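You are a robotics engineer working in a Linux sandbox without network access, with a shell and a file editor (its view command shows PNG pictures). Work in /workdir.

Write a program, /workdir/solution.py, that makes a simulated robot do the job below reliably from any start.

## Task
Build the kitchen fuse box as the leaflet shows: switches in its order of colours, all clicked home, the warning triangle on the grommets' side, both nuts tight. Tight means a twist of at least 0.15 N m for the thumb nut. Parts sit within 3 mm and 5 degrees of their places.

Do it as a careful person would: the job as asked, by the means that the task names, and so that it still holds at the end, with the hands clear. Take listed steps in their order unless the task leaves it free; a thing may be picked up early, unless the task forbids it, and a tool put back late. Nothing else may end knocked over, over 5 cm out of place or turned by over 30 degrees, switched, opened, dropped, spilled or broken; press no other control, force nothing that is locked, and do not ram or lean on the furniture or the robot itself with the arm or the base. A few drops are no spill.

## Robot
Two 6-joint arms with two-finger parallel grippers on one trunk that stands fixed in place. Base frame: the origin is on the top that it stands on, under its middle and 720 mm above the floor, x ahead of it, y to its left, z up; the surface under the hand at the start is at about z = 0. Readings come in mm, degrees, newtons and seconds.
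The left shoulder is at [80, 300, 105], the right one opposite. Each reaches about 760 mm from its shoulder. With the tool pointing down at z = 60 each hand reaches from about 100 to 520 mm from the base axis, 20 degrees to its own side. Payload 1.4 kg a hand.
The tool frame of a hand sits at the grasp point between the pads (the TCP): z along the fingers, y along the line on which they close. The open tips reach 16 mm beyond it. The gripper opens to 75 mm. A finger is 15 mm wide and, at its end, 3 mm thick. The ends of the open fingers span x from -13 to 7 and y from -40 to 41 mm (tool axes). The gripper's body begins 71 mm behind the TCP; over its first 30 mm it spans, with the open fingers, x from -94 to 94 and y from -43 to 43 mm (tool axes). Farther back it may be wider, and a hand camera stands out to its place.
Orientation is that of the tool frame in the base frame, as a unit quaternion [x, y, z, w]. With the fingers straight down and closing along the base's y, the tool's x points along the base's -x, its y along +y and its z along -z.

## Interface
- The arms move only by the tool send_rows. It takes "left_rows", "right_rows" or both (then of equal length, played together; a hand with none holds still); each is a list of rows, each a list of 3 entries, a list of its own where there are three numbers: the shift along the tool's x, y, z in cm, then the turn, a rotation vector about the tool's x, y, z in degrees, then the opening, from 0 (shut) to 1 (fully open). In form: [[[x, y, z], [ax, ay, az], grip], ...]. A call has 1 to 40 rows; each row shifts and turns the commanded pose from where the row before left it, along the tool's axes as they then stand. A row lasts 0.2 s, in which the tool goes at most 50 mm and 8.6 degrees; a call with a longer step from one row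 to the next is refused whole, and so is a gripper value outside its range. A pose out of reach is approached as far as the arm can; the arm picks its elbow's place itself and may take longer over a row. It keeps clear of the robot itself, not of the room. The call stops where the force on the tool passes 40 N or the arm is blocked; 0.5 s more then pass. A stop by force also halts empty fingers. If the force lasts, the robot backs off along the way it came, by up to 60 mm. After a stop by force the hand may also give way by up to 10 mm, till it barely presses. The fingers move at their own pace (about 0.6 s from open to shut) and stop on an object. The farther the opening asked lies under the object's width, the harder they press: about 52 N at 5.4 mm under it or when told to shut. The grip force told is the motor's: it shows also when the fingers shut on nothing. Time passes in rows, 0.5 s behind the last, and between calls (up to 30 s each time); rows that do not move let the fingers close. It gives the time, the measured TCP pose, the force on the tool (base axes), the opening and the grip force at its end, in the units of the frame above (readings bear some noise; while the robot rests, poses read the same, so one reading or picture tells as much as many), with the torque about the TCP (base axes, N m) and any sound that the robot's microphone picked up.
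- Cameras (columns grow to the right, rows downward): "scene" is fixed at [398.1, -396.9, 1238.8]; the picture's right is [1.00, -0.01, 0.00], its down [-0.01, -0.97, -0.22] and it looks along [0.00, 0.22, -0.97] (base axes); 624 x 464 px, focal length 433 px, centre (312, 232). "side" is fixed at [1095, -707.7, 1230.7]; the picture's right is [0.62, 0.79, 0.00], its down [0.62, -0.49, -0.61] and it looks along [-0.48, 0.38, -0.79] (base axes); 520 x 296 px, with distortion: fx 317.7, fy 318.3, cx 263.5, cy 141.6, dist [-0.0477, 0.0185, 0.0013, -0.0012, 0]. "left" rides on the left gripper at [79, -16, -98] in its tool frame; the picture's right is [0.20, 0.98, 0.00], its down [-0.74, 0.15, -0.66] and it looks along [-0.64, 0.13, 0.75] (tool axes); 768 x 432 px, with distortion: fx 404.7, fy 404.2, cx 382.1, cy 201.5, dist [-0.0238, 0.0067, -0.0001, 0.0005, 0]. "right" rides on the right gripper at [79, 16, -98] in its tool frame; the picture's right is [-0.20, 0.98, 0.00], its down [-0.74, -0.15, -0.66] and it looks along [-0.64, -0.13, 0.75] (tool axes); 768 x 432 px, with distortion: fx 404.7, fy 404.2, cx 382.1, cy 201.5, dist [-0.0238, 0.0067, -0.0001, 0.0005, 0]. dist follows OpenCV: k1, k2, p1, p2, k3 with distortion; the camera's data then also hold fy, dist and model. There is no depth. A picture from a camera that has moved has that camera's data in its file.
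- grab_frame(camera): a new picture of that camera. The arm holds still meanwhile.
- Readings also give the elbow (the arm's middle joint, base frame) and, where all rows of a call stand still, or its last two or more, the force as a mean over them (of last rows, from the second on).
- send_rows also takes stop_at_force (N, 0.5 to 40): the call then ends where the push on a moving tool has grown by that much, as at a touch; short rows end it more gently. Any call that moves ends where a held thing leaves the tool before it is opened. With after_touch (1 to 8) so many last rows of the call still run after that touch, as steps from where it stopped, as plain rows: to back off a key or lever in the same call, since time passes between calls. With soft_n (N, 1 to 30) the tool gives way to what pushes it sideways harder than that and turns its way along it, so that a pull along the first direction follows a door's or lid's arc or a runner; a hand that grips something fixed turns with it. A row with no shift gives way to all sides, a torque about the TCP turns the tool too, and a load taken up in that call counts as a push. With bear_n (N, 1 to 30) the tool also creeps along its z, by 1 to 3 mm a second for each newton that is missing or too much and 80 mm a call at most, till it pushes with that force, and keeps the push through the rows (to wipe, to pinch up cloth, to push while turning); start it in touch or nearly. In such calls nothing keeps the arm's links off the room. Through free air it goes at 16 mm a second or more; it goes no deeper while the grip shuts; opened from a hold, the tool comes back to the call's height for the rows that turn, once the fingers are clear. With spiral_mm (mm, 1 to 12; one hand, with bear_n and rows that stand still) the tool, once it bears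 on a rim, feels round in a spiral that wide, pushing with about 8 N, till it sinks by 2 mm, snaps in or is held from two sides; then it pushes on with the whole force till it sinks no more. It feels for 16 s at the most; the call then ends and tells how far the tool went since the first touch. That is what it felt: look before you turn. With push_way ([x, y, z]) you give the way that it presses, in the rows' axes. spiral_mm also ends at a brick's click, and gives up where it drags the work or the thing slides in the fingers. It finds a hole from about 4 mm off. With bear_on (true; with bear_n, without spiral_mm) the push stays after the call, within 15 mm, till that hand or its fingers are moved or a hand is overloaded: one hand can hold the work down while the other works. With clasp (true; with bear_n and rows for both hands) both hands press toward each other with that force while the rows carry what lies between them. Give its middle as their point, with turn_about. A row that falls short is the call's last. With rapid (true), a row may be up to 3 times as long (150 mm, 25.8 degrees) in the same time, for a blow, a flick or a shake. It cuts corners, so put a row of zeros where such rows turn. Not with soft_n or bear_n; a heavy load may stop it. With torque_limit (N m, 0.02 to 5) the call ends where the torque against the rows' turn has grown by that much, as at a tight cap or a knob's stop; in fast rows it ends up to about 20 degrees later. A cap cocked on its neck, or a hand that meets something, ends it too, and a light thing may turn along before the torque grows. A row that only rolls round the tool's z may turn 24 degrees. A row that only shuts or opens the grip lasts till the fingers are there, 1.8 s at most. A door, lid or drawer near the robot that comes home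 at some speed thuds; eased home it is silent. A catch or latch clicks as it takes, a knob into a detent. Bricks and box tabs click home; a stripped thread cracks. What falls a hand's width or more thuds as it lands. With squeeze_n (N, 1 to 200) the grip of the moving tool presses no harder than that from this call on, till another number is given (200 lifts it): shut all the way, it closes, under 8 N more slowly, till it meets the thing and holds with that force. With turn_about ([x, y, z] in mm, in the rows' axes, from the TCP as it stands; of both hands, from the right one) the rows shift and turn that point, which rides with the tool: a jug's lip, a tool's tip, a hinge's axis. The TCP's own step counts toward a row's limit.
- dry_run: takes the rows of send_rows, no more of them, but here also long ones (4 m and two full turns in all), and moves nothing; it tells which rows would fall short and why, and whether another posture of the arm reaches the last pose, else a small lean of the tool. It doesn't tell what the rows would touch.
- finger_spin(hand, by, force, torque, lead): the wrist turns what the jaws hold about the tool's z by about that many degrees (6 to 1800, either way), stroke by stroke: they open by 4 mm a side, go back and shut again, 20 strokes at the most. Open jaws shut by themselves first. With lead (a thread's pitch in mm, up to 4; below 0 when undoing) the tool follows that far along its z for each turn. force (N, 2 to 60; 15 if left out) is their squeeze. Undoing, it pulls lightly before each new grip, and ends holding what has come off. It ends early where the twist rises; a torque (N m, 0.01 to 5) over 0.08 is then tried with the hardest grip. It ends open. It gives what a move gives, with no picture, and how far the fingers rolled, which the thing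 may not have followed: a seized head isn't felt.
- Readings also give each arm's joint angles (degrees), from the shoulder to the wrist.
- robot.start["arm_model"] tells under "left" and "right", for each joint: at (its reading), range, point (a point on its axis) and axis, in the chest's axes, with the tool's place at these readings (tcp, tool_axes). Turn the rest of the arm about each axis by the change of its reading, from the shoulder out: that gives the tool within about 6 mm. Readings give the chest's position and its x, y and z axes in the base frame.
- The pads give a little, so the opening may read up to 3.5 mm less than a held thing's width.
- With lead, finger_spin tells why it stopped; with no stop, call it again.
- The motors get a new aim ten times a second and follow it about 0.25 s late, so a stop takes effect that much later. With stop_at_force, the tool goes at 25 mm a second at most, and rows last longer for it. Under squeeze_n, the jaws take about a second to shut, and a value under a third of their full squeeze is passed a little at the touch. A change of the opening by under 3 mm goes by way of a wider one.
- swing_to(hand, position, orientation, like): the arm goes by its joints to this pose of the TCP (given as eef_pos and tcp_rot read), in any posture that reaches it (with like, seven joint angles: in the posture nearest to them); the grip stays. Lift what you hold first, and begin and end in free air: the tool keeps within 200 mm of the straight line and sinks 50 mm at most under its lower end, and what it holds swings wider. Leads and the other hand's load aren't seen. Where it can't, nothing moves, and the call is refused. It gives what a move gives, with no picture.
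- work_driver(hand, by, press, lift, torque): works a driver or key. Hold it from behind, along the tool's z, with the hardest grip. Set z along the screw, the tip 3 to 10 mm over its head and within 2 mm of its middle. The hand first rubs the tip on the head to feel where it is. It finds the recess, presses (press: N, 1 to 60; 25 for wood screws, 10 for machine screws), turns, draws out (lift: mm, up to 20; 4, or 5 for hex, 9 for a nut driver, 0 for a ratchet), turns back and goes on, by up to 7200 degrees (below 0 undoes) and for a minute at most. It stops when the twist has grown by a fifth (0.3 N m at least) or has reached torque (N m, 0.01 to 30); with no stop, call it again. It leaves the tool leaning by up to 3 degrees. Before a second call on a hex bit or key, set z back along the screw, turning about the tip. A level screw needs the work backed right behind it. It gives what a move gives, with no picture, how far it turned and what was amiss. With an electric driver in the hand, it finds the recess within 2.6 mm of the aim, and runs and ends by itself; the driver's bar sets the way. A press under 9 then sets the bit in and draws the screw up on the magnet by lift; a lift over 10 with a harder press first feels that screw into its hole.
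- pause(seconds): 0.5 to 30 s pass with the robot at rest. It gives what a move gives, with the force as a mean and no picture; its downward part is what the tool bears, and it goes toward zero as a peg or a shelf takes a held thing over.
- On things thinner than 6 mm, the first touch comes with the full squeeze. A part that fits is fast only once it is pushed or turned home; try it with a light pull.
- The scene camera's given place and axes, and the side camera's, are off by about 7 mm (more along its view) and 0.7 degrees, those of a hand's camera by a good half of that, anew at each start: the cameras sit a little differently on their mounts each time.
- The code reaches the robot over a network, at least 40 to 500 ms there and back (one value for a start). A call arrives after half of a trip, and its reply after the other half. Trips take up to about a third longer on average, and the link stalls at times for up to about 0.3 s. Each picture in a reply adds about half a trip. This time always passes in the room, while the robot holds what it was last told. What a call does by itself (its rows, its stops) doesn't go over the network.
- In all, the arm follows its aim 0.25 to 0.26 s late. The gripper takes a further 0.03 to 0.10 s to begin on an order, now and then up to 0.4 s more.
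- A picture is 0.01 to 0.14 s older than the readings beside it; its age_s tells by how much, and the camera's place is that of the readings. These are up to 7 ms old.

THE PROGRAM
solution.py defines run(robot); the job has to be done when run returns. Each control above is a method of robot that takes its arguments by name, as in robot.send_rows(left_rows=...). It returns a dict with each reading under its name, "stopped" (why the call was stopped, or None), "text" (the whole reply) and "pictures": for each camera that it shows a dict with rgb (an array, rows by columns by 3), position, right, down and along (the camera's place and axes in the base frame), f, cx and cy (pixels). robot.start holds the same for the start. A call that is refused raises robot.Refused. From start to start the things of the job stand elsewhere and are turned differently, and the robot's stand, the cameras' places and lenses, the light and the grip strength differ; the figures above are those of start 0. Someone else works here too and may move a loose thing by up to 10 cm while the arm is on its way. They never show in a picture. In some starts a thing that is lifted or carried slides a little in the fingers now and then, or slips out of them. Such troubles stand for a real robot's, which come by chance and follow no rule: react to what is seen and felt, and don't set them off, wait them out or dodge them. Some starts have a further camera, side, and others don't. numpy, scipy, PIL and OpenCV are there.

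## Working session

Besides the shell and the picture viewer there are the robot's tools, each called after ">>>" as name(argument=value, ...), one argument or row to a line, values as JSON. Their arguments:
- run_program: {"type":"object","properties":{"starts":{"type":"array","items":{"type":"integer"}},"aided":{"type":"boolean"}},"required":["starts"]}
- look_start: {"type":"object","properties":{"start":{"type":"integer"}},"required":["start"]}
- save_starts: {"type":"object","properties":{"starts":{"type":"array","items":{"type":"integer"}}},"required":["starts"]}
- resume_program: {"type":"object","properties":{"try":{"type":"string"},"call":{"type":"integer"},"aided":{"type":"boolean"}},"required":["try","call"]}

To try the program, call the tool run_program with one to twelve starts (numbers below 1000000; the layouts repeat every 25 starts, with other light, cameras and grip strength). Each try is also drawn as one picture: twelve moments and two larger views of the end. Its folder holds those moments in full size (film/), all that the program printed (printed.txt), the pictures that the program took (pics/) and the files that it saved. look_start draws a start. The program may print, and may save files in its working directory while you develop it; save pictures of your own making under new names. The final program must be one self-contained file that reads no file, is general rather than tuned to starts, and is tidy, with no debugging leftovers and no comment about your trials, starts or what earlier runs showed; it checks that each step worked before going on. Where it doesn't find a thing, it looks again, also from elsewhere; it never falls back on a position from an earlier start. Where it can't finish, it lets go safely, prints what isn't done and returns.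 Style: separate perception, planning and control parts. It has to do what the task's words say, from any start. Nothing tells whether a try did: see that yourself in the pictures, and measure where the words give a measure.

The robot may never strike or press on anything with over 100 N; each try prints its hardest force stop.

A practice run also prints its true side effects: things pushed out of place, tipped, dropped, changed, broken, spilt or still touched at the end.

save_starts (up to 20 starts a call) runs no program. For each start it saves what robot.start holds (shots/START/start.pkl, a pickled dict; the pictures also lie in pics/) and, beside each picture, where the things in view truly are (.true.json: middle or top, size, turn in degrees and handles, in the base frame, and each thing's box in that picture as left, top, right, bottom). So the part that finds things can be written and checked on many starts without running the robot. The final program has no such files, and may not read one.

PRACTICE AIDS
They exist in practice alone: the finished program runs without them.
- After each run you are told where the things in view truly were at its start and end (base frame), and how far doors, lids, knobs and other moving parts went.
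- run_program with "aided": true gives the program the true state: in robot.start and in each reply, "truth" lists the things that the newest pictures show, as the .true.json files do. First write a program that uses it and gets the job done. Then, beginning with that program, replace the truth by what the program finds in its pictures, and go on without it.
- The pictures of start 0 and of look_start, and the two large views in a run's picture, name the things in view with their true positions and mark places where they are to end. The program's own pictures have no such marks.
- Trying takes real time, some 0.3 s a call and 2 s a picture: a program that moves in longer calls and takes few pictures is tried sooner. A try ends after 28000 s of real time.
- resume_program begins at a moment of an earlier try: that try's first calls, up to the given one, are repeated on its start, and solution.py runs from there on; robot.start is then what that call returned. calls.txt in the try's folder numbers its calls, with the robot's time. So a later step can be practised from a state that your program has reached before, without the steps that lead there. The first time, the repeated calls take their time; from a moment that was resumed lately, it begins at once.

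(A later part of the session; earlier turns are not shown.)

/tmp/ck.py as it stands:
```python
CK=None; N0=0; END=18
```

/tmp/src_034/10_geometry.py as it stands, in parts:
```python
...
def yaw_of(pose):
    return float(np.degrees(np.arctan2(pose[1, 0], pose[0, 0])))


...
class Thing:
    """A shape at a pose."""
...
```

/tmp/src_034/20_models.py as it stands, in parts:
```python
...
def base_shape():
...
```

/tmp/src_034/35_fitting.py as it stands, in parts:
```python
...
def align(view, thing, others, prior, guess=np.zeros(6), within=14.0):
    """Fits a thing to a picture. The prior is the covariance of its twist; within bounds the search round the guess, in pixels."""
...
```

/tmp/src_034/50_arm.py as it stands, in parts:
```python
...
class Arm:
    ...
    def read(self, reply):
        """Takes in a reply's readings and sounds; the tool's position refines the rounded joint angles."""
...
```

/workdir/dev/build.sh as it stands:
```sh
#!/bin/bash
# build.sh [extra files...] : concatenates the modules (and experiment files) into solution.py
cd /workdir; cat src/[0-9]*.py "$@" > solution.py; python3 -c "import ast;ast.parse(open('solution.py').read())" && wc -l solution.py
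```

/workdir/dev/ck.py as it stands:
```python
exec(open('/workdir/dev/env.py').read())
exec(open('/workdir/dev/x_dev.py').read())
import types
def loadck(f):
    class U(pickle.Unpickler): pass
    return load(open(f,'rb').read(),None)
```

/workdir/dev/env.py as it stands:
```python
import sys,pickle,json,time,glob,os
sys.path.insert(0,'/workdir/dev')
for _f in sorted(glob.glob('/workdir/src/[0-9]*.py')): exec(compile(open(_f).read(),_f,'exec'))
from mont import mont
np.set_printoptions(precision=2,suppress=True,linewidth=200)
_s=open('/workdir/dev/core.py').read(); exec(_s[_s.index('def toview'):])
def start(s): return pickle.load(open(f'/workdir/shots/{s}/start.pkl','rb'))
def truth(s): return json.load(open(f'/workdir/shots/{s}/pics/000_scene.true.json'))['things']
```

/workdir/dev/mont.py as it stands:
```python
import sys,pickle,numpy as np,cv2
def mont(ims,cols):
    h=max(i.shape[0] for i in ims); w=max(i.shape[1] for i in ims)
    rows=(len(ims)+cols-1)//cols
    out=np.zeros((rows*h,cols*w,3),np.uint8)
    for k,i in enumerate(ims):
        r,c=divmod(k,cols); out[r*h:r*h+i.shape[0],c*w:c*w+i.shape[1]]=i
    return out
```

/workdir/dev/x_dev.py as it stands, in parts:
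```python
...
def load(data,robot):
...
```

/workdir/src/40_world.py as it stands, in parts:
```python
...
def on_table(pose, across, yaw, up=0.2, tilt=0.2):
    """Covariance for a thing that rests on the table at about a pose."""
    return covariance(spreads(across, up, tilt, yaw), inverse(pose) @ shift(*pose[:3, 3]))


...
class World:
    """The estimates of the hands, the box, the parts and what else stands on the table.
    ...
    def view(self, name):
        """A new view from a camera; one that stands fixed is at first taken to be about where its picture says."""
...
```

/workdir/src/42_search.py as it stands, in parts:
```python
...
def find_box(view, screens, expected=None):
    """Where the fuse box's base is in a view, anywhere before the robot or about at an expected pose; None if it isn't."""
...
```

```bash
cd /workdir; export OMP_NUM_THREADS=1 OPENBLAS_NUM_THREADS=1; time timeout 400 python3 dev/pr.py runs/034_start46 runs/034_start36 2>&1 | grep -v " fit " | cut -c1-150 | tail -130 | grep -v PART
```

```text
    [37 t=0] ADD orange breaker [349. 348.  40.] [0. 0. 1.] 1.03  est-true [-0.1 -3.  -1.2] yaw 0.2 tilt 0
    [37 t=0] ADD surge protector base [256. 534.  28.] [0. 0. 1.] 1.09  est-true [-1.  -3.7 -0.5] yaw 0.9 tilt 0
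1 s/048_left.png 9.9s
    [40 t=0] ADD surge cartridge [188. 554.  12.] [0. 0. 1.] 1.54  est-true [-0.7  0.1  0.1] yaw -0.3 tilt 0
2 s/052_left.png 4.4s
    [43 t=0] ADD black leakage switch [589. 488.  40.] [0. 0. 1.] 1.30  est-true [-1.3 -1.4 -1.2] yaw 0.2 tilt 0
3 s/056_left.png 2.6s
4 s/060_left.png 1.1s
    [51 t=0] ADD fuse box cover [ 562. -225.   34.] [0. 0. 1.] 1.34  est-true [ 5.7 -5.5 -0.3] yaw 0.9 tilt 0
5 /066_right.png 0.9s
    [54 t=0] ADD clear window [ 312. -126.    6.] [0. 0. 1.] 1.31  est-true [-0.  -1.2 -2.5] yaw -0.4 tilt 0
6 /071_right.png 1.2s
    [57 t=0] FORGET fuse box cover [ 557. -219.   34.] 1.34
    [57 t=0] ADD fuse box cover [ 557. -219.   34.] [0. 0. 1.] 1.31  est-true [ 0.8  1.3 -0.2] yaw 0.3 tilt 0
    [57 t=0] ADD thumb nut [ 185. -232.    8.] [0. 0. 1.] 1.18  
    [57 t=0] FORGET clear window [ 312. -124.    7.] 1.31
    [57 t=0] ADD clear window [ 313. -125.    6.] [0. 0. 1.] 1.32  est-true [ 1.  -0.3 -2.5] yaw -0.2 tilt 0
7 /074_right.png 2.2s
    [60 t=0] ADD cable grommet [109. -37.  10.] [0. 0. 1.] 1.37  est-true [ 2.  -3.5  0.2] yaw 1.5 tilt 0
    [60 t=0] ADD thumb nut [174. -64.   8.] [0. 0. 1.] 1.35  
    [60 t=0] ADD cable grommet [ 143. -133.   10.] [0. 0. 1.] 1.30  est-true [ 2.3 -2.9  0.1] yaw -0.0 tilt 0
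8 /078_right.png 1.6s
    [63 t=0] ADD green earth bar [178. 135.  11.] [0. 0. 1.] 1.10  est-true [ 1.8 -1.4 -0.8] yaw 0.7 tilt 0
9 /081_right.png 1.8s
    [68 t=0] ADD busbar comb [ 67. 131.   5.] [0. 1. 0.] 1.28  est-true [ 1.7 -3.2 -0.2] yaw -0.2 tilt 90
10 s/088_left.png 0.8s
11 s/092_left.png 0.4s
    [74 t=0] ADD comb holder [279. 382.   6.] [0. 0. 1.] 1.30  
12 s/096_left.png 0.9s
13 s/099_left.png 0.6s
14 s/103_left.png 1.3s
15 s/106_left.png 0.4s
16 s/110_left.png 0.9s
17 s/113_left.png 0.7s
18 s/117_left.png 0.1s
19 s/120_left.png 1.4s
20 /126_right.png 0.1s
21 /130_right.png 0.1s
22 /133_right.png 0.1s
23 /137_right.png 0.5s
24 /140_right.png 0.2s
25 /144_right.png 0.4s
26 /147_right.png 0.2s
27 /151_right.png 0.2s
  stands [array([461., 160.])] fences 0
missing []
    [36 t=0] ADD fuse box cover [ 544. -224.   34.] [0. 0. 1.] 1.29  est-true [ 2.1  1.8 -0.2] yaw -0.2 tilt 0
1 /047_right.png 3.2s
    [39 t=0] ADD thumb nut [ 276. -199.    8.] [0. 0. 1.] 1.18  
    [39 t=0] ADD clear window [ 288. -101.    6.] [0. 0. 1.] 1.16  est-true [ 0.2  4.9 -2.5] yaw 0.3 tilt 0
2 /051_right.png 2.2s
    [44 t=0] ADD yellow breaker [307. 502.  40.] [0. 0. 1.] 1.25  est-true [-0.2  5.7 -1.2] yaw 0.3 tilt 0
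    [44 t=0] ADD green earth bar [374. 582.  11.] [0. 0. 1.] 1.17  est-true [ 2.   8.5 -0.8] yaw -0.6 tilt 0
    [44 t=0] ADD purple breaker [343. 407.  40.] [0. 0. 1.] 1.15  est-true [-0.1  4.4 -1.2] yaw 0.1 tilt 0
    [44 t=0] ADD green breaker [368. 450.  40.] [0. 0. 1.] 1.03  est-true [ 3.6  5.  -1.2] yaw -0.0 tilt 0
    [44 t=0] ADD blue neutral bar [205. 278.  11.] [0. 0. 1.] 0.94  est-true [-3.6  0.8 -0.8] yaw 0.3 tilt 0
3 s/058_left.png 5.0s
    [47 t=0] ADD blue breaker [356. 285.  40.] [0. 0. 1.] 1.17  est-true [-2.2  5.7 -1.2] yaw -0.2 tilt 0
    [47 t=0] ADD orange breaker [383. 345.  40.] [0. 0. 1.] 1.13  est-true [-1.   6.5 -1.2] yaw 0.1 tilt 0
    [47 t=0] ADD surge protector base [467. 594.  28.] [0. 0. 1.] 1.16  est-true [-0.2  5.9 -0.5] yaw -0.1 tilt 0
4 s/062_left.png 6.2s
    [50 t=0] ADD black leakage switch [482. 494.  40.] [0. 0. 1.] 1.28  est-true [-1.4  8.1 -1.2] yaw -0.5 tilt 0
5 s/066_left.png 2.4s
6 s/070_left.png 1.1s
    [56 t=0] ADD red main switch [652. 569.  40.] [0. 0. 1.] 1.02  est-true [-2.8  8.2 -1.2] yaw 0.2 tilt 0
7 s/073_left.png 1.6s
8 s/077_left.png 1.5s
    [62 t=0] ADD surge cartridge [161. 556.  12.] [0. 0. 1.] 1.41  est-true [-1.9  8.1  0.1] yaw 0.9 tilt 0
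9 s/081_left.png 1.6s
    [65 t=0] ADD comb holder [272. 394.   6.] [0. 0. 1.] 1.47  
10 s/085_left.png 1.7s
11 s/088_left.png 1.4s
    [73 t=0] ADD cable grommet [ 217. -243.   10.] [0. 0. 1.] 1.10  est-true [-2.5 10.5  0.2] yaw 0.2 tilt 0
12 /094_right.png 1.4s
13 /098_right.png 1.0s
    [79 t=0] ADD thumb nut [ 276. -287.    8.] [0. 0. 1.] 1.23  
14 /101_right.png 1.1s
    [82 t=0] ADD busbar comb [189. 117.   5.] [0. 1. 0.] 1.30  est-true [ 3.8 12.1 -0.2] yaw -0.1 tilt 90
    [82 t=0] ADD cable grommet [ 79. -73.  10.] [0. 0. 1.] 1.03  est-true [3.1 9.4 0.2] yaw 0.1 tilt 0
15 /105_right.png 2.1s
16 /109_right.png 1.6s
17 s/115_left.png 0.6s
18 s/118_left.png 0.2s
19 s/122_left.png 0.9s
20 s/127_left.png 0.5s
21 s/130_left.png 1.0s
22 s/134_left.png 0.4s
23 /139_right.png 0.1s
24 /143_right.png 0.5s
25 s/149_left.png 0.5s
  stands [array([446., 168.])] fences 0
missing []
real	1m23.858s
user	1m23.188s
sys	0m1.022s
```

```bash
cd /workdir; export OMP_NUM_THREADS=1 OPENBLAS_NUM_THREADS=1; cat > /tmp/ball.py <<'E'
exec(open('/workdir/dev/env.py').read())
S=pickle.load(open('/tmp/starts.pkl','rb')); out=[]
class R:
    Refused=Exception
    def swing_to(s,**k): return s.start
    def grab_frame(s,camera): return s.start
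for s,st in S.items():
    r=R(); r.start=st; w=World(r,[]); v=w.view('scene'); sc=v.arms+w.fixtures
    p=find_box(v,sc)
    f=None if p is None else align(v,Thing(base_shape(),p),sc,on_table(p,2,1,1,1))
    out.append(f"{s}:{'None' if p is None else '%.0f,%.2f'%(yaw_of(p),f.score)}")
print(*out)
E
time timeout 500 python3 /tmp/ball.py
```

```text
0:-89,1.66 1:-90,1.68 2:-90,1.66 3:-90,1.60 4:-90,1.70 5:-89,1.66 6:-91,1.76 7:-90,1.68 8:-89,1.69 9:-91,1.76 10:-90,1.73 11:-91,1.71 12:-90,1.70 13:-91,1.73 14:-90,1.69 15:-90,1.73 16:-90,1.64 17:-90,1.75 18:-90,1.64 19:-89,1.63 20:-90,1.70 21:-90,1.70 22:-90,1.69 23:-90,1.65 24:-90,1.75 900:-91,1.67 901:-90,1.72 902:-91,1.70 903:-90,1.63 904:-90,1.62 905:-90,1.67 906:-90,1.74 907:-90,1.70 908:-91,1.64 909:-91,1.71 910:-90,1.73 911:-89,1.64 912:-90,1.73 913:-91,1.67 914:-90,1.65 915:-91,1.71 916:-89,1.62 917:-90,1.71 918:-90,1.67 919:-90,1.76 26:-91,1.70 28:-89,1.69 33:-90,1.65 35:-90,1.72 37:-91,1.74 38:-89,1.62 41:-89,1.66 44:-90,1.72 25:-90,1.66 27:-90,1.63 29:-89,1.63 30:-88,1.50 31:-91,1.70 32:-91,1.73 34:-89,1.70 36:-90,1.71 39:-90,1.74 42:-91,1.72 46:-90,1.71 53:-89,1.72
real	0m27.330s
user	0m26.774s
sys	0m0.540s
```

```bash
cd /workdir; export OMP_NUM_THREADS=1 OPENBLAS_NUM_THREADS=1; for s in 25 27 29 31 32 34 39 42 53; do timeout 120 python3 dev/pr.py runs/034_start$s > /tmp/pr_$s.txt 2>&1; echo "== $s views $(grep -c 'png' /tmp/pr_$s.txt) adds $(grep -c ADD /tmp/pr_$s.txt) $(tail -1 /tmp/pr_$s.txt)  (run: adds $(sed '/surveyed/q' runs/034_start$s/trace.txt | grep -c ADD))"; grep FORGET /tmp/pr_$s.txt | cut -c1-90; done
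```

```text
== 25 views 18 adds 21 missing []  (run: adds 21)
    [65 t=0] FORGET surge protector base [447. 231.  28.] 1.11
    [71 t=0] FORGET surge protector base [446. 231.  29.] 0.99
== 27 views 24 adds 20 missing []  (run: adds 20)
    [40 t=0] FORGET surge protector base [541. 180.  28.] 1.25
== 29 views 13 adds 19 missing []  (run: adds 19)
== 31 views 19 adds 20 missing ['comb holder']  (run: adds 20)
    [39 t=0] FORGET purple breaker [337. 147.  40.] 1.03
    [50 t=0] FORGET thumb nut [ 177. -343.    8.] 0.98
== 32 views 27 adds 21 missing []  (run: adds 22)
    [53 t=0] FORGET blue breaker [376.  -4.  40.] 1.15
    [61 t=0] FORGET busbar comb [ 186. -217.    5.] 1.35
== 34 views 16 adds 20 missing []  (run: adds 19)
    [45 t=0] FORGET green earth bar [438. 151.  11.] 1.00
== 39 views 11 adds 20 missing []  (run: adds 21)
    [62 t=0] FORGET cable grommet [282. 870.  10.] 0.92
== 42 views 16 adds 18 missing ['comb holder']  (run: adds 20)
== 53 views 15 adds 20 missing []  (run: adds 21)
    [54 t=0] FORGET purple breaker [362. 498.  40.] 1.34
```

```bash
cd /workdir; dev/build.sh; rm -rf /tmp/src_035; cp -r src /tmp/src_035; python3 -c "import solution; print(solution.run)"; grep -n "truth\|open(\|pickle\|D\[" solution.py | head
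```

```text
3160 solution.py
<function run at 0x7f0507687380>
```

>>> run_program(
  starts=[105,121,109,116,118,122,123,101,108,110,112,113],
)

```text
start 105: the program ran to its end; ended at 2169 s after 955 calls; force stops 0; side effects: none; picture: runs/036_start105/film.png
truly, at the start (base frame, mm): busbar comb middle [136.0, -70.0, 15.0], turned -2.0 degrees; cable grommet middle [155.0, -316.0, 10.0], turned -93.0 degrees; cable grommet middle [103.0, -417.0, 10.0], turned 88.0 degrees; fuse box cover middle [466.0, -519.0, 34.0], turned -162.0 degrees; red main switch middle [343.0, 282.0, 41.0], turned 95.0 degrees; surge protector base middle [162.0, 189.0, 29.0], turned -118.0 degrees; black leakage switch middle [449.0, 231.0, 41.0], turned -74.0 degrees; purple hob breaker middle [292.0, 103.0, 41.0], turned -81.0 degrees; blue oven breaker middle [251.0, -9.0, 41.0], turned -88.0 degrees; yellow socket breaker middle [327.0, 215.0, 41.0], turned -107.0 degrees; orange fridge breaker middle [371.0, 22.0, 41.0], turned -89.0 degrees; green light breaker middle [329.0, 59.0, 41.0], turned -91.0 degrees; surge cartridge middle [92.0, -2.0, 12.0], turned 81.0 degrees; blue neutral bar middle [394.0, 129.0, 12.0], turned -58.0 degrees; green earth bar middle [124.0, -148.0, 12.0], turned 107.0 degrees; clear window middle [222.0, -457.0, 9.0], turned -71.0 degrees
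truly, at the end (base frame, mm): busbar comb middle [244.0, -215.0, 72.0], turned -90.0 degrees; cable grommet middle [197.0, -180.0, 26.0], turned 90.0 degrees; cable grommet middle [196.0, -125.0, 26.0], turned -90.0 degrees; fuse box cover middle [280.0, -179.0, 71.0], turned -90.0 degrees; red main switch middle [280.0, -108.0, 59.0], turned -90.0 degrees; surge protector base middle [280.0, -135.0, 48.0], turned -90.0 degrees; black leakage switch middle [280.0, -162.0, 59.0], turned -90.0 degrees; purple hob breaker middle [280.0, -189.0, 59.0], turned -90.0 degrees; blue oven breaker middle [280.0, -207.0, 59.0], turned -90.0 degrees; yellow socket breaker middle [280.0, -225.0, 59.0], turned -90.0 degrees; orange fridge breaker middle [280.0, -243.0, 59.0], turned -90.0 degrees; green light breaker middle [280.0, -261.0, 59.0], turned -90.0 degrees; surge cartridge middle [280.0, -135.0, 80.0], turned -90.0 degrees; blue neutral bar middle [344.0, -155.0, 28.0], turned 90.0 degrees; green earth bar middle [344.0, -235.0, 28.0], turned -90.0 degrees; clear window middle [280.0, -179.0, 110.0], turned 90.0 degrees
The fuse box is built.

start 121: the program ran to its end; ended at 2121 s after 936 calls; force stops 0; side effects: none; picture: runs/036_start121/film.png
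truly, at the start (base frame, mm): busbar comb middle [65.0, 134.0, 5.0], turned -58.0 degrees; cable grommet middle [107.0, -34.0, 10.0], turned 26.0 degrees; cable grommet middle [141.0, -130.0, 10.0], turned 125.0 degrees; fuse box cover middle [556.0, -220.0, 34.0], turned -117.0 degrees; red main switch middle [392.0, 559.0, 41.0], turned -64.0 degrees; surge protector base middle [257.0, 538.0, 29.0], turned -19.0 degrees; black leakage switch middle [590.0, 489.0, 41.0], turned 124.0 degrees; purple hob breaker middle [353.0, 402.0, 41.0], turned -94.0 degrees; blue oven breaker middle [303.0, 293.0, 41.0], turned -70.0 degrees; yellow socket breaker middle [349.0, 484.0, 41.0], turned -89.0 degrees; orange fridge breaker middle [349.0, 351.0, 41.0], turned -96.0 degrees; green light breaker middle [364.0, 445.0, 41.0], turned -90.0 degrees; surge cartridge middle [189.0, 554.0, 12.0], turned 130.0 degrees; blue neutral bar middle [153.0, 379.0, 12.0], turned 151.0 degrees; green earth bar middle [176.0, 136.0, 12.0], turned -138.0 degrees; clear window middle [312.0, -125.0, 9.0], turned 113.0 degrees
truly, at the end (base frame, mm): busbar comb middle [294.0, 85.0, 72.0], turned 90.0 degrees; cable grommet middle [246.0, 175.0, 26.0], turned -90.0 degrees; cable grommet middle [246.0, 120.0, 26.0], turned 90.0 degrees; fuse box cover middle [330.0, 120.0, 71.0], turned -90.0 degrees; red main switch middle [330.0, 192.0, 59.0], turned -90.0 degrees; surge protector base middle [330.0, 165.0, 48.0], turned -90.0 degrees; black leakage switch middle [330.0, 138.0, 59.0], turned -90.0 degrees; purple hob breaker middle [330.0, 111.0, 59.0], turned -90.0 degrees; blue oven breaker middle [330.0, 93.0, 59.0], turned -90.0 degrees; yellow socket breaker middle [330.0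, 75.0, 59.0], turned -90.0 degrees; orange fridge breaker middle [330.0, 57.0, 59.0], turned -90.0 degrees; green light breaker middle [330.0, 39.0, 59.0], turned -90.0 degrees; surge cartridge middle [330.0, 165.0, 80.0], turned -91.0 degrees; blue neutral bar middle [394.0, 145.0, 28.0], turned 90.0 degrees; green earth bar middle [394.0, 65.0, 28.0], turned 90.0 degrees; clear window middle [330.0, 120.0, 110.0], turned 90.0 degrees
The fuse box is built.

start 109: the program ran to its end; ended at 2146 s after 1017 calls; force stops 0; side effects: none; picture: runs/036_start109/film.png
truly, at the start (base frame, mm): busbar comb middle [139.0, 145.0, 5.0], turned 79.0 degrees; cable grommet middle [151.0, -64.0, 10.0], turned -111.0 degrees; cable grommet middle [151.0, -371.0, 10.0], turned -106.0 degrees; fuse box cover middle [473.0, -473.0, 34.0], turned -93.0 degrees; red main switch middle [591.0, 331.0, 41.0], turned 67.0 degrees; surge protector base middle [552.0, 228.0, 29.0], turned -6.0 degrees; black leakage switch middle [330.0, 322.0, 41.0], turned 50.0 degrees; purple hob breaker middle [393.0, 95.0, 41.0], turned -101.0 degrees; blue oven breaker middle [340.0, -24.0, 41.0], turned -89.0 degrees; yellow socket breaker middle [359.0, 216.0, 41.0], turned -86.0 degrees; orange fridge breaker middle [375.0, 30.0, 41.0], turned -102.0 degrees; green light breaker middle [340.0, 168.0, 41.0], turned -107.0 degrees; surge cartridge middle [212.0, 54.0, 12.0], turned 24.0 degrees; blue neutral bar middle [192.0, -202.0, 12.0], turned -78.0 degrees; green earth bar middle [442.0, 152.0, 12.0], turned -140.0 degrees; clear window middle [321.0, -422.0, 9.0], turned -96.0 degrees
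truly, at the end (base frame, mm): busbar comb middle [296.0, -215.0, 72.0], turned 90.0 degrees; cable grommet middle [247.0, -125.0, 26.0], turned -90.0 degrees; cable grommet middle [246.0, -180.0, 26.0], turned -90.0 degrees; fuse box cover middle [329.0, -181.0, 71.0], turned -90.0 degrees; red main switch middle [330.0, -108.0, 59.0], turned -90.0 degrees; surge protector base middle [330.0, -135.0, 48.0], turned -90.0 degrees; black leakage switch middle [330.0, -162.0, 59.0], turned -90.0 degrees; purple hob breaker middle [330.0, -189.0, 59.0], turned -90.0 degrees; blue oven breaker middle [330.0, -207.0, 59.0], turned -90.0 degrees; yellow socket breaker middle [330.0, -225.0, 59.0], turned -90.0 degrees; orange fridge breaker middle [330.0, -243.0, 59.0], turned -90.0 degrees; green light breaker middle [330.0, -261.0, 59.0], turned -90.0 degrees; surge cartridge middle [330.0, -136.0, 80.0], turned 90.0 degrees; blue neutral bar middle [394.0, -155.0, 28.0], turned 90.0 degrees; green earth bar middle [394.0, -235.0, 28.0], turned -90.0 degrees; clear window middle [329.0, -181.0, 110.0], turned 90.0 degrees
Trying again, as the green earth bar is not seen where it was.
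The fuse box is built.

start 116: the program ran to its end; ended at 1945 s after 920 calls; force stops 0; side effects: none; picture: runs/036_start116/film.png
truly, at the start (base frame, mm): busbar comb middle [201.0, 362.0, 5.0], turned 179.0 degrees; cable grommet middle [113.0, -79.0, 10.0], turned -166.0 degrees; cable grommet middle [41.0, 128.0, 10.0], turned -25.0 degrees; fuse box cover middle [535.0, -104.0, 34.0], turned -23.0 degrees; red main switch middle [509.0, 599.0, 41.0], turned -89.0 degrees; surge protector base middle [188.0, 576.0, 29.0], turned 164.0 degrees; black leakage switch middle [375.0, 675.0, 41.0], turned -100.0 degrees; purple hob breaker middle [340.0, 500.0, 41.0], turned -94.0 degrees; blue oven breaker middle [388.0, 398.0, 41.0], turned -88.0 degrees; yellow socket breaker middle [391.0, 596.0, 41.0], turned -76.0 degrees; orange fridge breaker middle [349.0, 443.0, 41.0], turned -102.0 degrees; green light breaker middle [448.0, 551.0, 41.0], turned -93.0 degrees; surge cartridge middle [601.0, 607.0, 12.0], turned 110.0 degrees; blue neutral bar middle [139.0, 260.0, 12.0], turned 84.0 degrees; green earth bar middle [150.0, 415.0, 12.0], turned 156.0 degrees; clear window middle [305.0, -26.0, 9.0], turned -73.0 degrees
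truly, at the end (base frame, mm): busbar comb middle [295.0, 183.0, 72.0], turned 90.0 degrees; cable grommet middle [246.0, 275.0, 26.0], turned 90.0 degrees; cable grommet middle [247.0, 220.0, 26.0], turned 90.0 degrees; fuse box cover middle [330.0, 221.0, 71.0], turned -90.0 degrees; red main switch middle [330.0, 292.0, 59.0], turned -90.0 degrees; surge protector base middle [330.0, 265.0, 48.0], turned -90.0 degrees; black leakage switch middle [330.0, 238.0, 59.0], turned -90.0 degrees; purple hob breaker middle [330.0, 211.0, 59.0], turned -90.0 degrees; blue oven breaker middle [330.0, 193.0, 59.0], turned -90.0 degrees; yellow socket breaker middle [330.0, 175.0, 59.0], turned -90.0 degrees; orange fridge breaker middle [330.0, 157.0, 59.0], turned -90.0 degrees; green light breaker middle [330.0, 139.0, 59.0], turned -90.0 degrees; surge cartridge middle [330.0, 265.0, 81.0], turned -91.0 degrees; blue neutral bar middle [394.0, 245.0, 28.0], turned 90.0 degrees; green earth bar middle [394.0, 165.0, 28.0], turned -90.0 degrees; clear window middle [330.0, 221.0, 110.0], turned 90.0 degrees
Trying again, as stopped in row 10 (left hand): the held thing left the tool; the commanded pose is now the measured one.
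The fuse box is built.

start 118: the program ran to its end; ended at 2386 s after 940 calls; force stops 0; side effects: none; picture: runs/036_start118/film.png
truly, at the start (base frame, mm): busbar comb middle [173.0, 234.0, 5.0], turned -98.0 degrees; cable grommet middle [449.0, 140.0, 10.0], turned 47.0 degrees; cable grommet middle [114.0, 71.0, 10.0], turned 15.0 degrees; fuse box cover middle [525.0, -259.0, 34.0], turned 142.0 degrees; red main switch middle [346.0, 569.0, 41.0], turned 96.0 degrees; surge protector base middle [587.0, 502.0, 29.0], turned -177.0 degrees; black leakage switch middle [462.0, 518.0, 41.0], turned -135.0 degrees; purple hob breaker middle [408.0, 407.0, 41.0], turned -84.0 degrees; blue oven breaker middle [413.0, 283.0, 41.0], turned -103.0 degrees; yellow socket breaker middle [305.0, 498.0, 41.0], turned -59.0 degrees; orange fridge breaker middle [295.0, 310.0, 41.0], turned -66.0 degrees; green light breaker middle [364.0, 445.0, 41.0], turned -90.0 degrees; surge cartridge middle [185.0, 608.0, 12.0], turned 70.0 degrees; blue neutral bar middle [77.0, 487.0, 12.0], turned 74.0 degrees; green earth bar middle [219.0, 476.0, 12.0], turned -92.0 degrees; clear window middle [147.0, -116.0, 9.0], turned 63.0 degrees
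truly, at the end (base frame, mm): busbar comb middle [294.0, 83.0, 72.0], turned 90.0 degrees; cable grommet middle [246.0, 175.0, 26.0], turned -90.0 degrees; cable grommet middle [246.0, 120.0, 26.0], turned 90.0 degrees; fuse box cover middle [330.0, 120.0, 71.0], turned -90.0 degrees; red main switch middle [330.0, 192.0, 59.0], turned -90.0 degrees; surge protector base middle [330.0, 165.0, 48.0], turned -90.0 degrees; black leakage switch middle [330.0, 138.0, 59.0], turned -90.0 degrees; purple hob breaker middle [330.0, 111.0, 59.0], turned -90.0 degrees; blue oven breaker middle [330.0, 93.0, 59.0], turned -90.0 degrees; yellow socket breaker middle [330.0, 75.0, 59.0], turned -90.0 degrees; orange fridge breaker middle [330.0, 57.0, 59.0], turned -90.0 degrees; green light breaker middle [330.0, 39.0, 59.0], turned -91.0 degrees; surge cartridge middle [330.0, 165.0, 81.0], turned -90.0 degrees; blue neutral bar middle [394.0, 145.0, 28.0], turned -90.0 degrees; green earth bar middle [394.0, 65.0, 28.0], turned 90.0 degrees; clear window middle [330.0, 120.0, 110.0], turned 90.0 degrees
Trying again, as the clear window is not seen where it was.
The fuse box is built.

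start 122: the program ran to its end; ended at 2180 s after 914 calls; force stops 0; side effects: none; picture: runs/036_start122/film.png
truly, at the start (base frame, mm): busbar comb middle [155.0, -174.0, 5.0], turned 115.0 degrees; cable grommet middle [285.0, -560.0, 10.0], turned -82.0 degrees; cable grommet middle [191.0, -267.0, 10.0], turned 71.0 degrees; fuse box cover middle [538.0, -507.0, 34.0], turned 120.0 degrees; red main switch middle [236.0, 11.0, 41.0], turned -123.0 degrees; surge protector base middle [263.0, 358.0, 29.0], turned -134.0 degrees; black leakage switch middle [503.0, 218.0, 41.0], turned -178.0 degrees; purple hob breaker middle [345.0, 104.0, 41.0], turned -88.0 degrees; blue oven breaker middle [350.0, -9.0, 41.0], turned -100.0 degrees; yellow socket breaker middle [299.0, 216.0, 41.0], turned -96.0 degrees; orange fridge breaker middle [371.0, 36.0, 41.0], turned -93.0 degrees; green light breaker middle [379.0, 150.0, 41.0], turned -87.0 degrees; surge cartridge middle [566.0, 194.0, 12.0], turned 6.0 degrees; blue neutral bar middle [229.0, 254.0, 12.0], turned 0.0 degrees; green earth bar middle [156.0, 164.0, 12.0], turned -142.0 degrees; clear window middle [217.0, -438.0, 9.0], turned 161.0 degrees
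truly, at the end (base frame, mm): busbar comb middle [294.0, -216.0, 72.0], turned 90.0 degrees; cable grommet middle [247.0, -125.0, 26.0], turned 90.0 degrees; cable grommet middle [247.0, -180.0, 26.0], turned 90.0 degrees; fuse box cover middle [330.0, -180.0, 71.0], turned -90.0 degrees; red main switch middle [330.0, -108.0, 59.0], turned -90.0 degrees; surge protector base middle [330.0, -135.0, 48.0], turned -90.0 degrees; black leakage switch middle [330.0, -162.0, 59.0], turned -90.0 degrees; purple hob breaker middle [330.0, -189.0, 59.0], turned -90.0 degrees; blue oven breaker middle [330.0, -207.0, 59.0], turned -90.0 degrees; yellow socket breaker middle [330.0, -225.0, 59.0], turned -90.0 degrees; orange fridge breaker middle [330.0, -243.0, 59.0], turned -90.0 degrees; green light breaker middle [330.0, -261.0, 59.0], turned -90.0 degrees; surge cartridge middle [330.0, -135.0, 80.0], turned -90.0 degrees; blue neutral bar middle [394.0, -155.0, 28.0], turned 89.0 degrees; green earth bar middle [394.0, -235.0, 28.0], turned -90.0 degrees; clear window middle [330.0, -180.0, 110.0], turned -90.0 degrees
The fuse box is built.

start 123: the program ran to its end; ended at 2270 s after 1076 calls; force stops 0; side effects: none; picture: runs/036_start123/film.png
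truly, at the start (base frame, mm): busbar comb middle [106.0, 165.0, 5.0], turned -89.0 degrees; cable grommet middle [327.0, -389.0, 10.0], turned -158.0 degrees; cable grommet middle [198.0, -413.0, 10.0], turned -157.0 degrees; fuse box cover middle [447.0, -621.0, 34.0], turned -90.0 degrees; red main switch middle [584.0, 242.0, 41.0], turned -44.0 degrees; surge protector base middle [300.0, 326.0, 29.0], turned 21.0 degrees; black leakage switch middle [477.0, 206.0, 41.0], turned 60.0 degrees; purple hob breaker middle [341.0, 81.0, 41.0], turned -89.0 degrees; blue oven breaker middle [343.0, -18.0, 41.0], turned -86.0 degrees; yellow socket breaker middle [244.0, 190.0, 41.0], turned -78.0 degrees; orange fridge breaker middle [337.0, 42.0, 41.0], turned -96.0 degrees; green light breaker middle [364.0, 155.0, 41.0], turned -98.0 degrees; surge cartridge middle [245.0, -25.0, 12.0], turned 99.0 degrees; blue neutral bar middle [112.0, -189.0, 12.0], turned 129.0 degrees; green earth bar middle [331.0, 227.0, 12.0], turned -152.0 degrees; clear window middle [130.0, -571.0, 9.0], turned 48.0 degrees
truly, at the end (base frame, mm): busbar comb middle [296.0, -215.0, 72.0], turned 90.0 degrees; cable grommet middle [247.0, -125.0, 26.0], turned -90.0 degrees; cable grommet middle [247.0, -180.0, 26.0], turned -90.0 degrees; fuse box cover middle [329.0, -179.0, 71.0], turned -90.0 degrees; red main switch middle [330.0, -108.0, 59.0], turned -90.0 degrees; surge protector base middle [330.0, -135.0, 48.0], turned -90.0 degrees; black leakage switch middle [330.0, -162.0, 59.0], turned -90.0 degrees; purple hob breaker middle [330.0, -189.0, 59.0], turned -90.0 degrees; blue oven breaker middle [330.0, -207.0, 59.0], turned -90.0 degrees; yellow socket breaker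 middle [330.0, -225.0, 59.0], turned -90.0 degrees; orange fridge breaker middle [330.0, -243.0, 59.0], turned -90.0 degrees; green light breaker middle [330.0, -261.0, 59.0], turned -90.0 degrees; surge cartridge middle [330.0, -135.0, 80.0], turned 90.0 degrees; blue neutral bar middle [394.0, -155.0, 28.0], turned 90.0 degrees; green earth bar middle [394.0, -235.0, 28.0], turned 90.0 degrees; clear window middle [329.0, -179.0, 110.0], turned 90.0 degrees
Trying again, as the surge protector base is not seen where it was.
Trying again, as there is no room for the fingers at the busbar comb.
Trying again, as the fuse box cover sits badly.
The fuse box is built.

start 101: the program ran to its end; ended at 2198 s after 1042 calls; force stops 0; side effects: none; picture: runs/036_start101/film.png
truly, at the start (base frame, mm): busbar comb middle [100.0, -134.0, 5.0], turned 6.0 degrees; cable grommet middle [197.0, -128.0, 10.0], turned -157.0 degrees; fuse box cover middle [559.0, -464.0, 34.0], turned -2.0 degrees; red main switch middle [487.0, 305.0, 41.0], turned 15.0 degrees; surge protector base middle [401.0, 292.0, 29.0], turned 40.0 degrees; black leakage switch middle [305.0, 312.0, 41.0], turned -133.0 degrees; purple hob breaker middle [398.0, 97.0, 41.0], turned -96.0 degrees; blue oven breaker middle [371.0, -3.0, 41.0], turned -68.0 degrees; yellow socket breaker middle [416.0, 219.0, 41.0], turned -89.0 degrees; orange fridge breaker middle [362.0, 49.0, 41.0], turned -93.0 degrees; green light breaker middle [393.0, 156.0, 41.0], turned -80.0 degrees; surge cartridge middle [187.0, 234.0, 12.0], turned 140.0 degrees; blue neutral bar middle [224.0, -10.0, 12.0], turned -75.0 degrees; green earth bar middle [289.0, 217.0, 12.0], turned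 -129.0 degrees; clear window middle [302.0, -444.0, 9.0], turned -71.0 degrees; thumb nut middle [126.0, -448.0, 9.0], turned 139.0 degrees
truly, at the end (base frame, mm): busbar comb middle [295.0, -215.0, 72.0], turned 90.0 degrees; cable grommet middle [246.0, -180.0, 26.0], turned 90.0 degrees; cable grommet middle [246.0, -125.0, 26.0], turned -90.0 degrees; fuse box cover middle [331.0, -179.0, 71.0], turned -90.0 degrees; red main switch middle [330.0, -108.0, 59.0], turned -90.0 degrees; surge protector base middle [330.0, -135.0, 48.0], turned -90.0 degrees; black leakage switch middle [330.0, -162.0, 59.0], turned -90.0 degrees; purple hob breaker middle [330.0, -189.0, 59.0], turned -90.0 degrees; blue oven breaker middle [330.0, -207.0, 59.0], turned -90.0 degrees; yellow socket breaker middle [330.0, -225.0, 59.0], turned -90.0 degrees; orange fridge breaker middle [330.0, -243.0, 59.0], turned -90.0 degrees; green light breaker middle [330.0, -261.0, 59.0], turned -90.0 degrees; surge cartridge middle [330.0, -136.0, 80.0], turned -90.0 degrees; blue neutral bar middle [394.0, -155.0, 28.0], turned 90.0 degrees; green earth bar middle [394.0, -235.0, 28.0], turned -91.0 degrees; clear window middle [331.0, -179.0, 110.0], turned 90.0 degrees
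Trying again, as the surge cartridge is not seen in the fingers.
The fuse box is built.

start 108: the program ran to its end; ended at 1904 s after 736 calls; force stops 0; side effects: none; picture: runs/036_start108/film.png
truly, at the start (base frame, mm): busbar comb middle [527.0, 579.0, 5.0], turned 3.0 degrees; cable grommet middle [222.0, 51.0, 10.0], turned -88.0 degrees; cable grommet middle [111.0, 183.0, 10.0], turned 78.0 degrees; fuse box cover middle [567.0, -92.0, 34.0], turned -87.0 degrees; red main switch middle [514.0, 533.0, 41.0], turned -89.0 degrees; surge protector base middle [389.0, 727.0, 29.0], turned 114.0 degrees; black leakage switch middle [519.0, 654.0, 41.0], turned 0.0 degrees; purple hob breaker middle [342.0, 485.0, 41.0], turned -79.0 degrees; blue oven breaker middle [348.0, 404.0, 41.0], turned -87.0 degrees; yellow socket breaker middle [306.0, 639.0, 41.0], turned -98.0 degrees; orange fridge breaker middle [364.0, 445.0, 41.0], turned -90.0 degrees; green light breaker middle [333.0, 590.0, 41.0], turned -82.0 degrees; surge cartridge middle [228.0, 366.0, 12.0], turned 62.0 degrees; blue neutral bar middle [160.0, 296.0, 12.0], turned 76.0 degrees; green earth bar middle [145.0, 477.0, 12.0], turned 19.0 degrees; clear window middle [191.0, -57.0, 9.0], turned -169.0 degrees
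truly, at the end (base frame, mm): busbar comb middle [266.0, 181.0, 21.0], turned 100.0 degrees; cable grommet middle [246.0, 275.0, 26.0], turned 90.0 degrees; cable grommet middle [246.0, 220.0, 26.0], turned -90.0 degrees; fuse box cover middle [567.0, -92.0, 34.0], turned -87.0 degrees; red main switch middle [330.0, 292.0, 59.0], turned -90.0 degrees; surge protector base middle [330.0, 265.0, 48.0], turned -90.0 degrees; black leakage switch middle [330.0, 238.0, 59.0], turned -90.0 degrees; purple hob breaker middle [330.0, 211.0, 59.0], turned -90.0 degrees; blue oven breaker middle [330.0, 193.0, 59.0], turned -90.0 degrees; yellow socket breaker middle [330.0, 175.0, 59.0], turned -90.0 degrees; orange fridge breaker middle [330.0, 157.0, 59.0], turned -90.0 degrees; green light breaker middle [330.0, 139.0, 59.0], turned -90.0 degrees; surge cartridge middle [228.0, 366.0, 12.0], turned 62.0 degrees; blue neutral bar middle [394.0, 245.0, 28.0], turned -90.0 degrees; green earth bar middle [394.0, 165.0, 28.0], turned -90.0 degrees; clear window middle [191.0, -57.0, 9.0], turned -169.0 degrees
Trying again, as there is no free path.
Trying again, as the busbar comb sits badly.
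Trying again, as there is no way to take the busbar comb.
Trying again, as there is no way to take the busbar comb.
Trying again, as there is no way to take the busbar comb.
Trying again, as there is no room for the fingers at the busbar comb.
Trying again, as there is no way to take the busbar comb.
Trying again, as the busbar comb is not seen where it was.
Trying again, as there is no room for the fingers at the busbar comb.
Trying again, as there is no way to take the busbar comb.
Trying again, as there is no way to take the busbar comb.
Trying again, as there is no way to take the busbar comb.
Trying again, as there is no way to take the busbar comb.
Stopped, as the busbar comb could not be fitted.
Not done: busbar comb, surge cartridge, fuse box cover, thumb nut, thumb nut, clear window.

start 110: the program ran to its end; ended at 2178 s after 996 calls; force stops 0; side effects: none; picture: runs/036_start110/film.png
truly, at the start (base frame, mm): busbar comb middle [98.0, 38.0, 5.0], turned 78.0 degrees; cable grommet middle [287.0, -603.0, 10.0], turned -67.0 degrees; cable grommet middle [349.0, -587.0, 10.0], turned 88.0 degrees; fuse box cover middle [509.0, -539.0, 34.0], turned 69.0 degrees; red main switch middle [681.0, 198.0, 41.0], turned 129.0 degrees; surge protector base middle [435.0, 346.0, 29.0], turned 100.0 degrees; black leakage switch middle [310.0, 289.0, 41.0], turned -92.0 degrees; purple hob breaker middle [257.0, -19.0, 41.0], turned -53.0 degrees; blue oven breaker middle [365.0, -34.0, 41.0], turned -89.0 degrees; yellow socket breaker middle [406.0, 95.0, 41.0], turned -93.0 degrees; orange fridge breaker middle [349.0, 54.0, 41.0], turned -83.0 degrees; green light breaker middle [363.0, 171.0, 41.0], turned -125.0 degrees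; surge cartridge middle [254.0, 173.0, 12.0], turned -109.0 degrees; blue neutral bar middle [437.0, 3.0, 12.0], turned 99.0 degrees; green earth bar middle [98.0, -130.0, 12.0], turned 180.0 degrees; clear window middle [229.0, -419.0, 9.0], turned -129.0 degrees
truly, at the end (base frame, mm): busbar comb middle [295.0, -215.0, 72.0], turned 90.0 degrees; cable grommet middle [247.0, -180.0, 26.0], turned 90.0 degrees; cable grommet middle [246.0, -125.0, 26.0], turned -90.0 degrees; fuse box cover middle [331.0, -179.0, 71.0], turned -90.0 degrees; red main switch middle [330.0, -108.0, 59.0], turned -90.0 degrees; surge protector base middle [330.0, -135.0, 48.0], turned -90.0 degrees; black leakage switch middle [330.0, -162.0, 59.0], turned -90.0 degrees; purple hob breaker middle [330.0, -189.0, 59.0], turned -90.0 degrees; blue oven breaker middle [330.0, -207.0, 59.0], turned -90.0 degrees; yellow socket breaker middle [330.0, -225.0, 59.0], turned -91.0 degrees; orange fridge breaker middle [330.0, -243.0, 59.0], turned -90.0 degrees; green light breaker middle [330.0, -261.0, 59.0], turned -90.0 degrees; surge cartridge middle [330.0, -135.0, 80.0], turned -90.0 degrees; blue neutral bar middle [394.0, -155.0, 28.0], turned 90.0 degrees; green earth bar middle [394.0, -235.0, 28.0], turned -90.0 degrees; clear window middle [331.0, -179.0, 110.0], turned 90.0 degrees
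The fuse box is built.

start 112: the program ran to its end; ended at 613 s after 208 calls; force stops 0; side effects: none; picture: runs/036_start112/film.png
truly, at the start (base frame, mm): busbar comb middle [154.0, 16.0, 5.0], turned 56.0 degrees; cable grommet middle [370.0, -150.0, 10.0], turned 55.0 degrees; cable grommet middle [198.0, -261.0, 10.0], turned -57.0 degrees; fuse box cover middle [516.0, -362.0, 34.0], turned 51.0 degrees; red main switch middle [470.0, 384.0, 41.0], turned -86.0 degrees; surge protector base middle [572.0, 359.0, 29.0], turned 149.0 degrees; black leakage switch middle [209.0, 478.0, 41.0], turned -173.0 degrees; purple hob breaker middle [371.0, 306.0, 41.0], turned -84.0 degrees; blue oven breaker middle [374.0, 196.0, 41.0], turned -86.0 degrees; yellow socket breaker middle [384.0, 441.0, 41.0], turned -89.0 degrees; orange fridge breaker middle [393.0, 256.0, 41.0], turned -82.0 degrees; green light breaker middle [338.0, 376.0, 41.0], turned -115.0 degrees; surge cartridge middle [212.0, 252.0, 12.0], turned 132.0 degrees; blue neutral bar middle [335.0, 522.0, 12.0], turned -108.0 degrees; green earth bar middle [167.0, 127.0, 12.0], turned 105.0 degrees; clear window middle [157.0, -152.0, 9.0], turned -23.0 degrees
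truly, at the end (base frame, mm): busbar comb middle [154.0, 16.0, 5.0], turned 56.0 degrees; cable grommet middle [370.0, -150.0, 10.0], turned 55.0 degrees; cable grommet middle [198.0, -261.0, 10.0], turned -57.0 degrees; fuse box cover middle [516.0, -362.0, 34.0], turned 51.0 degrees; red main switch middle [470.0, 384.0, 41.0], turned -86.0 degrees; surge protector base middle [572.0, 359.0, 29.0], turned 149.0 degrees; black leakage switch middle [209.0, 478.0, 41.0], turned -173.0 degrees; purple hob breaker middle [371.0, 306.0, 41.0], turned -84.0 degrees; blue oven breaker middle [374.0, 196.0, 41.0], turned -86.0 degrees; yellow socket breaker middle [384.0, 441.0, 41.0], turned -89.0 degrees; orange fridge breaker middle [393.0, 256.0, 41.0], turned -82.0 degrees; green light breaker middle [338.0, 376.0, 41.0], turned -115.0 degrees; surge cartridge middle [212.0, 252.0, 12.0], turned 132.0 degrees; blue neutral bar middle [287.0, 446.0, 7.0], turned -163.0 degrees; green earth bar middle [167.0, 127.0, 12.0], turned 105.0 degrees; clear window middle [157.0, -152.0, 9.0], turned -23.0 degrees
Trying again, as stopped in row 10 (left hand): the held thing left the tool; the commanded pose is now the measured one.
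Trying again, as there is no way to take the blue neutral bar.
Trying again, as there is no way to take the blue neutral bar.
Trying again, as there is no way to take the blue neutral bar.
Trying again, as there is no way to take the blue neutral bar.
Trying again, as there is no way to take the blue neutral bar.
Trying again, as there is no way to take the blue neutral bar.
Trying again, as there is no way to take the blue neutral bar.
Trying again, as there is no way to take the blue neutral bar.
Trying again, as there is no way to take the blue neutral bar.
Trying again, as there is no way to take the blue neutral bar.
Trying again, as there is no way to take the blue neutral bar.
Trying again, as there is no way to take the blue neutral bar.
Trying again, as there is no way to take the blue neutral bar.
Stopped, as the blue neutral bar could not be fitted.
Not done: blue neutral bar, green earth bar, cable grommet, cable grommet, red main switch, surge protector base, black leakage switch, purple breaker, blue breaker, yellow breaker, orange breaker, green breaker, busbar comb, surge cartridge, fuse box cover, thumb nut, thumb nut, clear window.

start 113: the program ran to its end; ended at 2491 s after 1035 calls; force stops 0; side effects: none; picture: runs/036_start113/film.png
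truly, at the start (base frame, mm): busbar comb middle [133.0, 203.0, 5.0], turned 106.0 degrees; cable grommet middle [314.0, -396.0, 10.0], turned -61.0 degrees; cable grommet middle [101.0, -590.0, 10.0], turned -24.0 degrees; fuse box cover middle [583.0, -504.0, 34.0], turned 168.0 degrees; red main switch middle [255.0, 190.0, 41.0], turned 40.0 degrees; surge protector base middle [635.0, 263.0, 29.0], turned -37.0 degrees; black leakage switch middle [477.0, 172.0, 41.0], turned -126.0 degrees; purple hob breaker middle [355.0, 92.0, 41.0], turned -99.0 degrees; blue oven breaker middle [359.0, -4.0, 41.0], turned -82.0 degrees; yellow socket breaker middle [353.0, 244.0, 41.0], turned -68.0 degrees; orange fridge breaker middle [359.0, 44.0, 41.0], turned -92.0 degrees; green light breaker middle [364.0, 156.0, 41.0], turned -114.0 degrees; surge cartridge middle [450.0, 294.0, 12.0], turned 145.0 degrees; blue neutral bar middle [166.0, -98.0, 12.0], turned 115.0 degrees; green earth bar middle [219.0, 8.0, 12.0], turned -149.0 degrees; clear window middle [186.0, -437.0, 9.0], turned -172.0 degrees
truly, at the end (base frame, mm): busbar comb middle [294.0, -217.0, 72.0], turned 90.0 degrees; cable grommet middle [246.0, -180.0, 26.0], turned 90.0 degrees; cable grommet middle [247.0, -125.0, 26.0], turned 90.0 degrees; fuse box cover middle [330.0, -179.0, 71.0], turned -90.0 degrees; red main switch middle [330.0, -108.0, 59.0], turned -90.0 degrees; surge protector base middle [330.0, -135.0, 48.0], turned -90.0 degrees; black leakage switch middle [330.0, -162.0, 59.0], turned -90.0 degrees; purple hob breaker middle [330.0, -189.0, 59.0], turned -90.0 degrees; blue oven breaker middle [330.0, -207.0, 59.0], turned -90.0 degrees; yellow socket breaker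 middle [330.0, -225.0, 59.0], turned -90.0 degrees; orange fridge breaker middle [330.0, -243.0, 59.0], turned -90.0 degrees; green light breaker middle [330.0, -261.0, 59.0], turned -90.0 degrees; surge cartridge middle [330.0, -135.0, 80.0], turned -90.0 degrees; blue neutral bar middle [394.0, -155.0, 28.0], turned -90.0 degrees; green earth bar middle [394.0, -235.0, 28.0], turned 90.0 degrees; clear window middle [330.0, -179.0, 110.0], turned -90.0 degrees
Trying again, as stopped in row 10 (left hand): the held thing left the tool; the commanded pose is now the measured one.
Trying again, as stopped in row 14 (right hand): the held thing left the tool; the commanded pose is now the measured one.
The fuse box is built.
```

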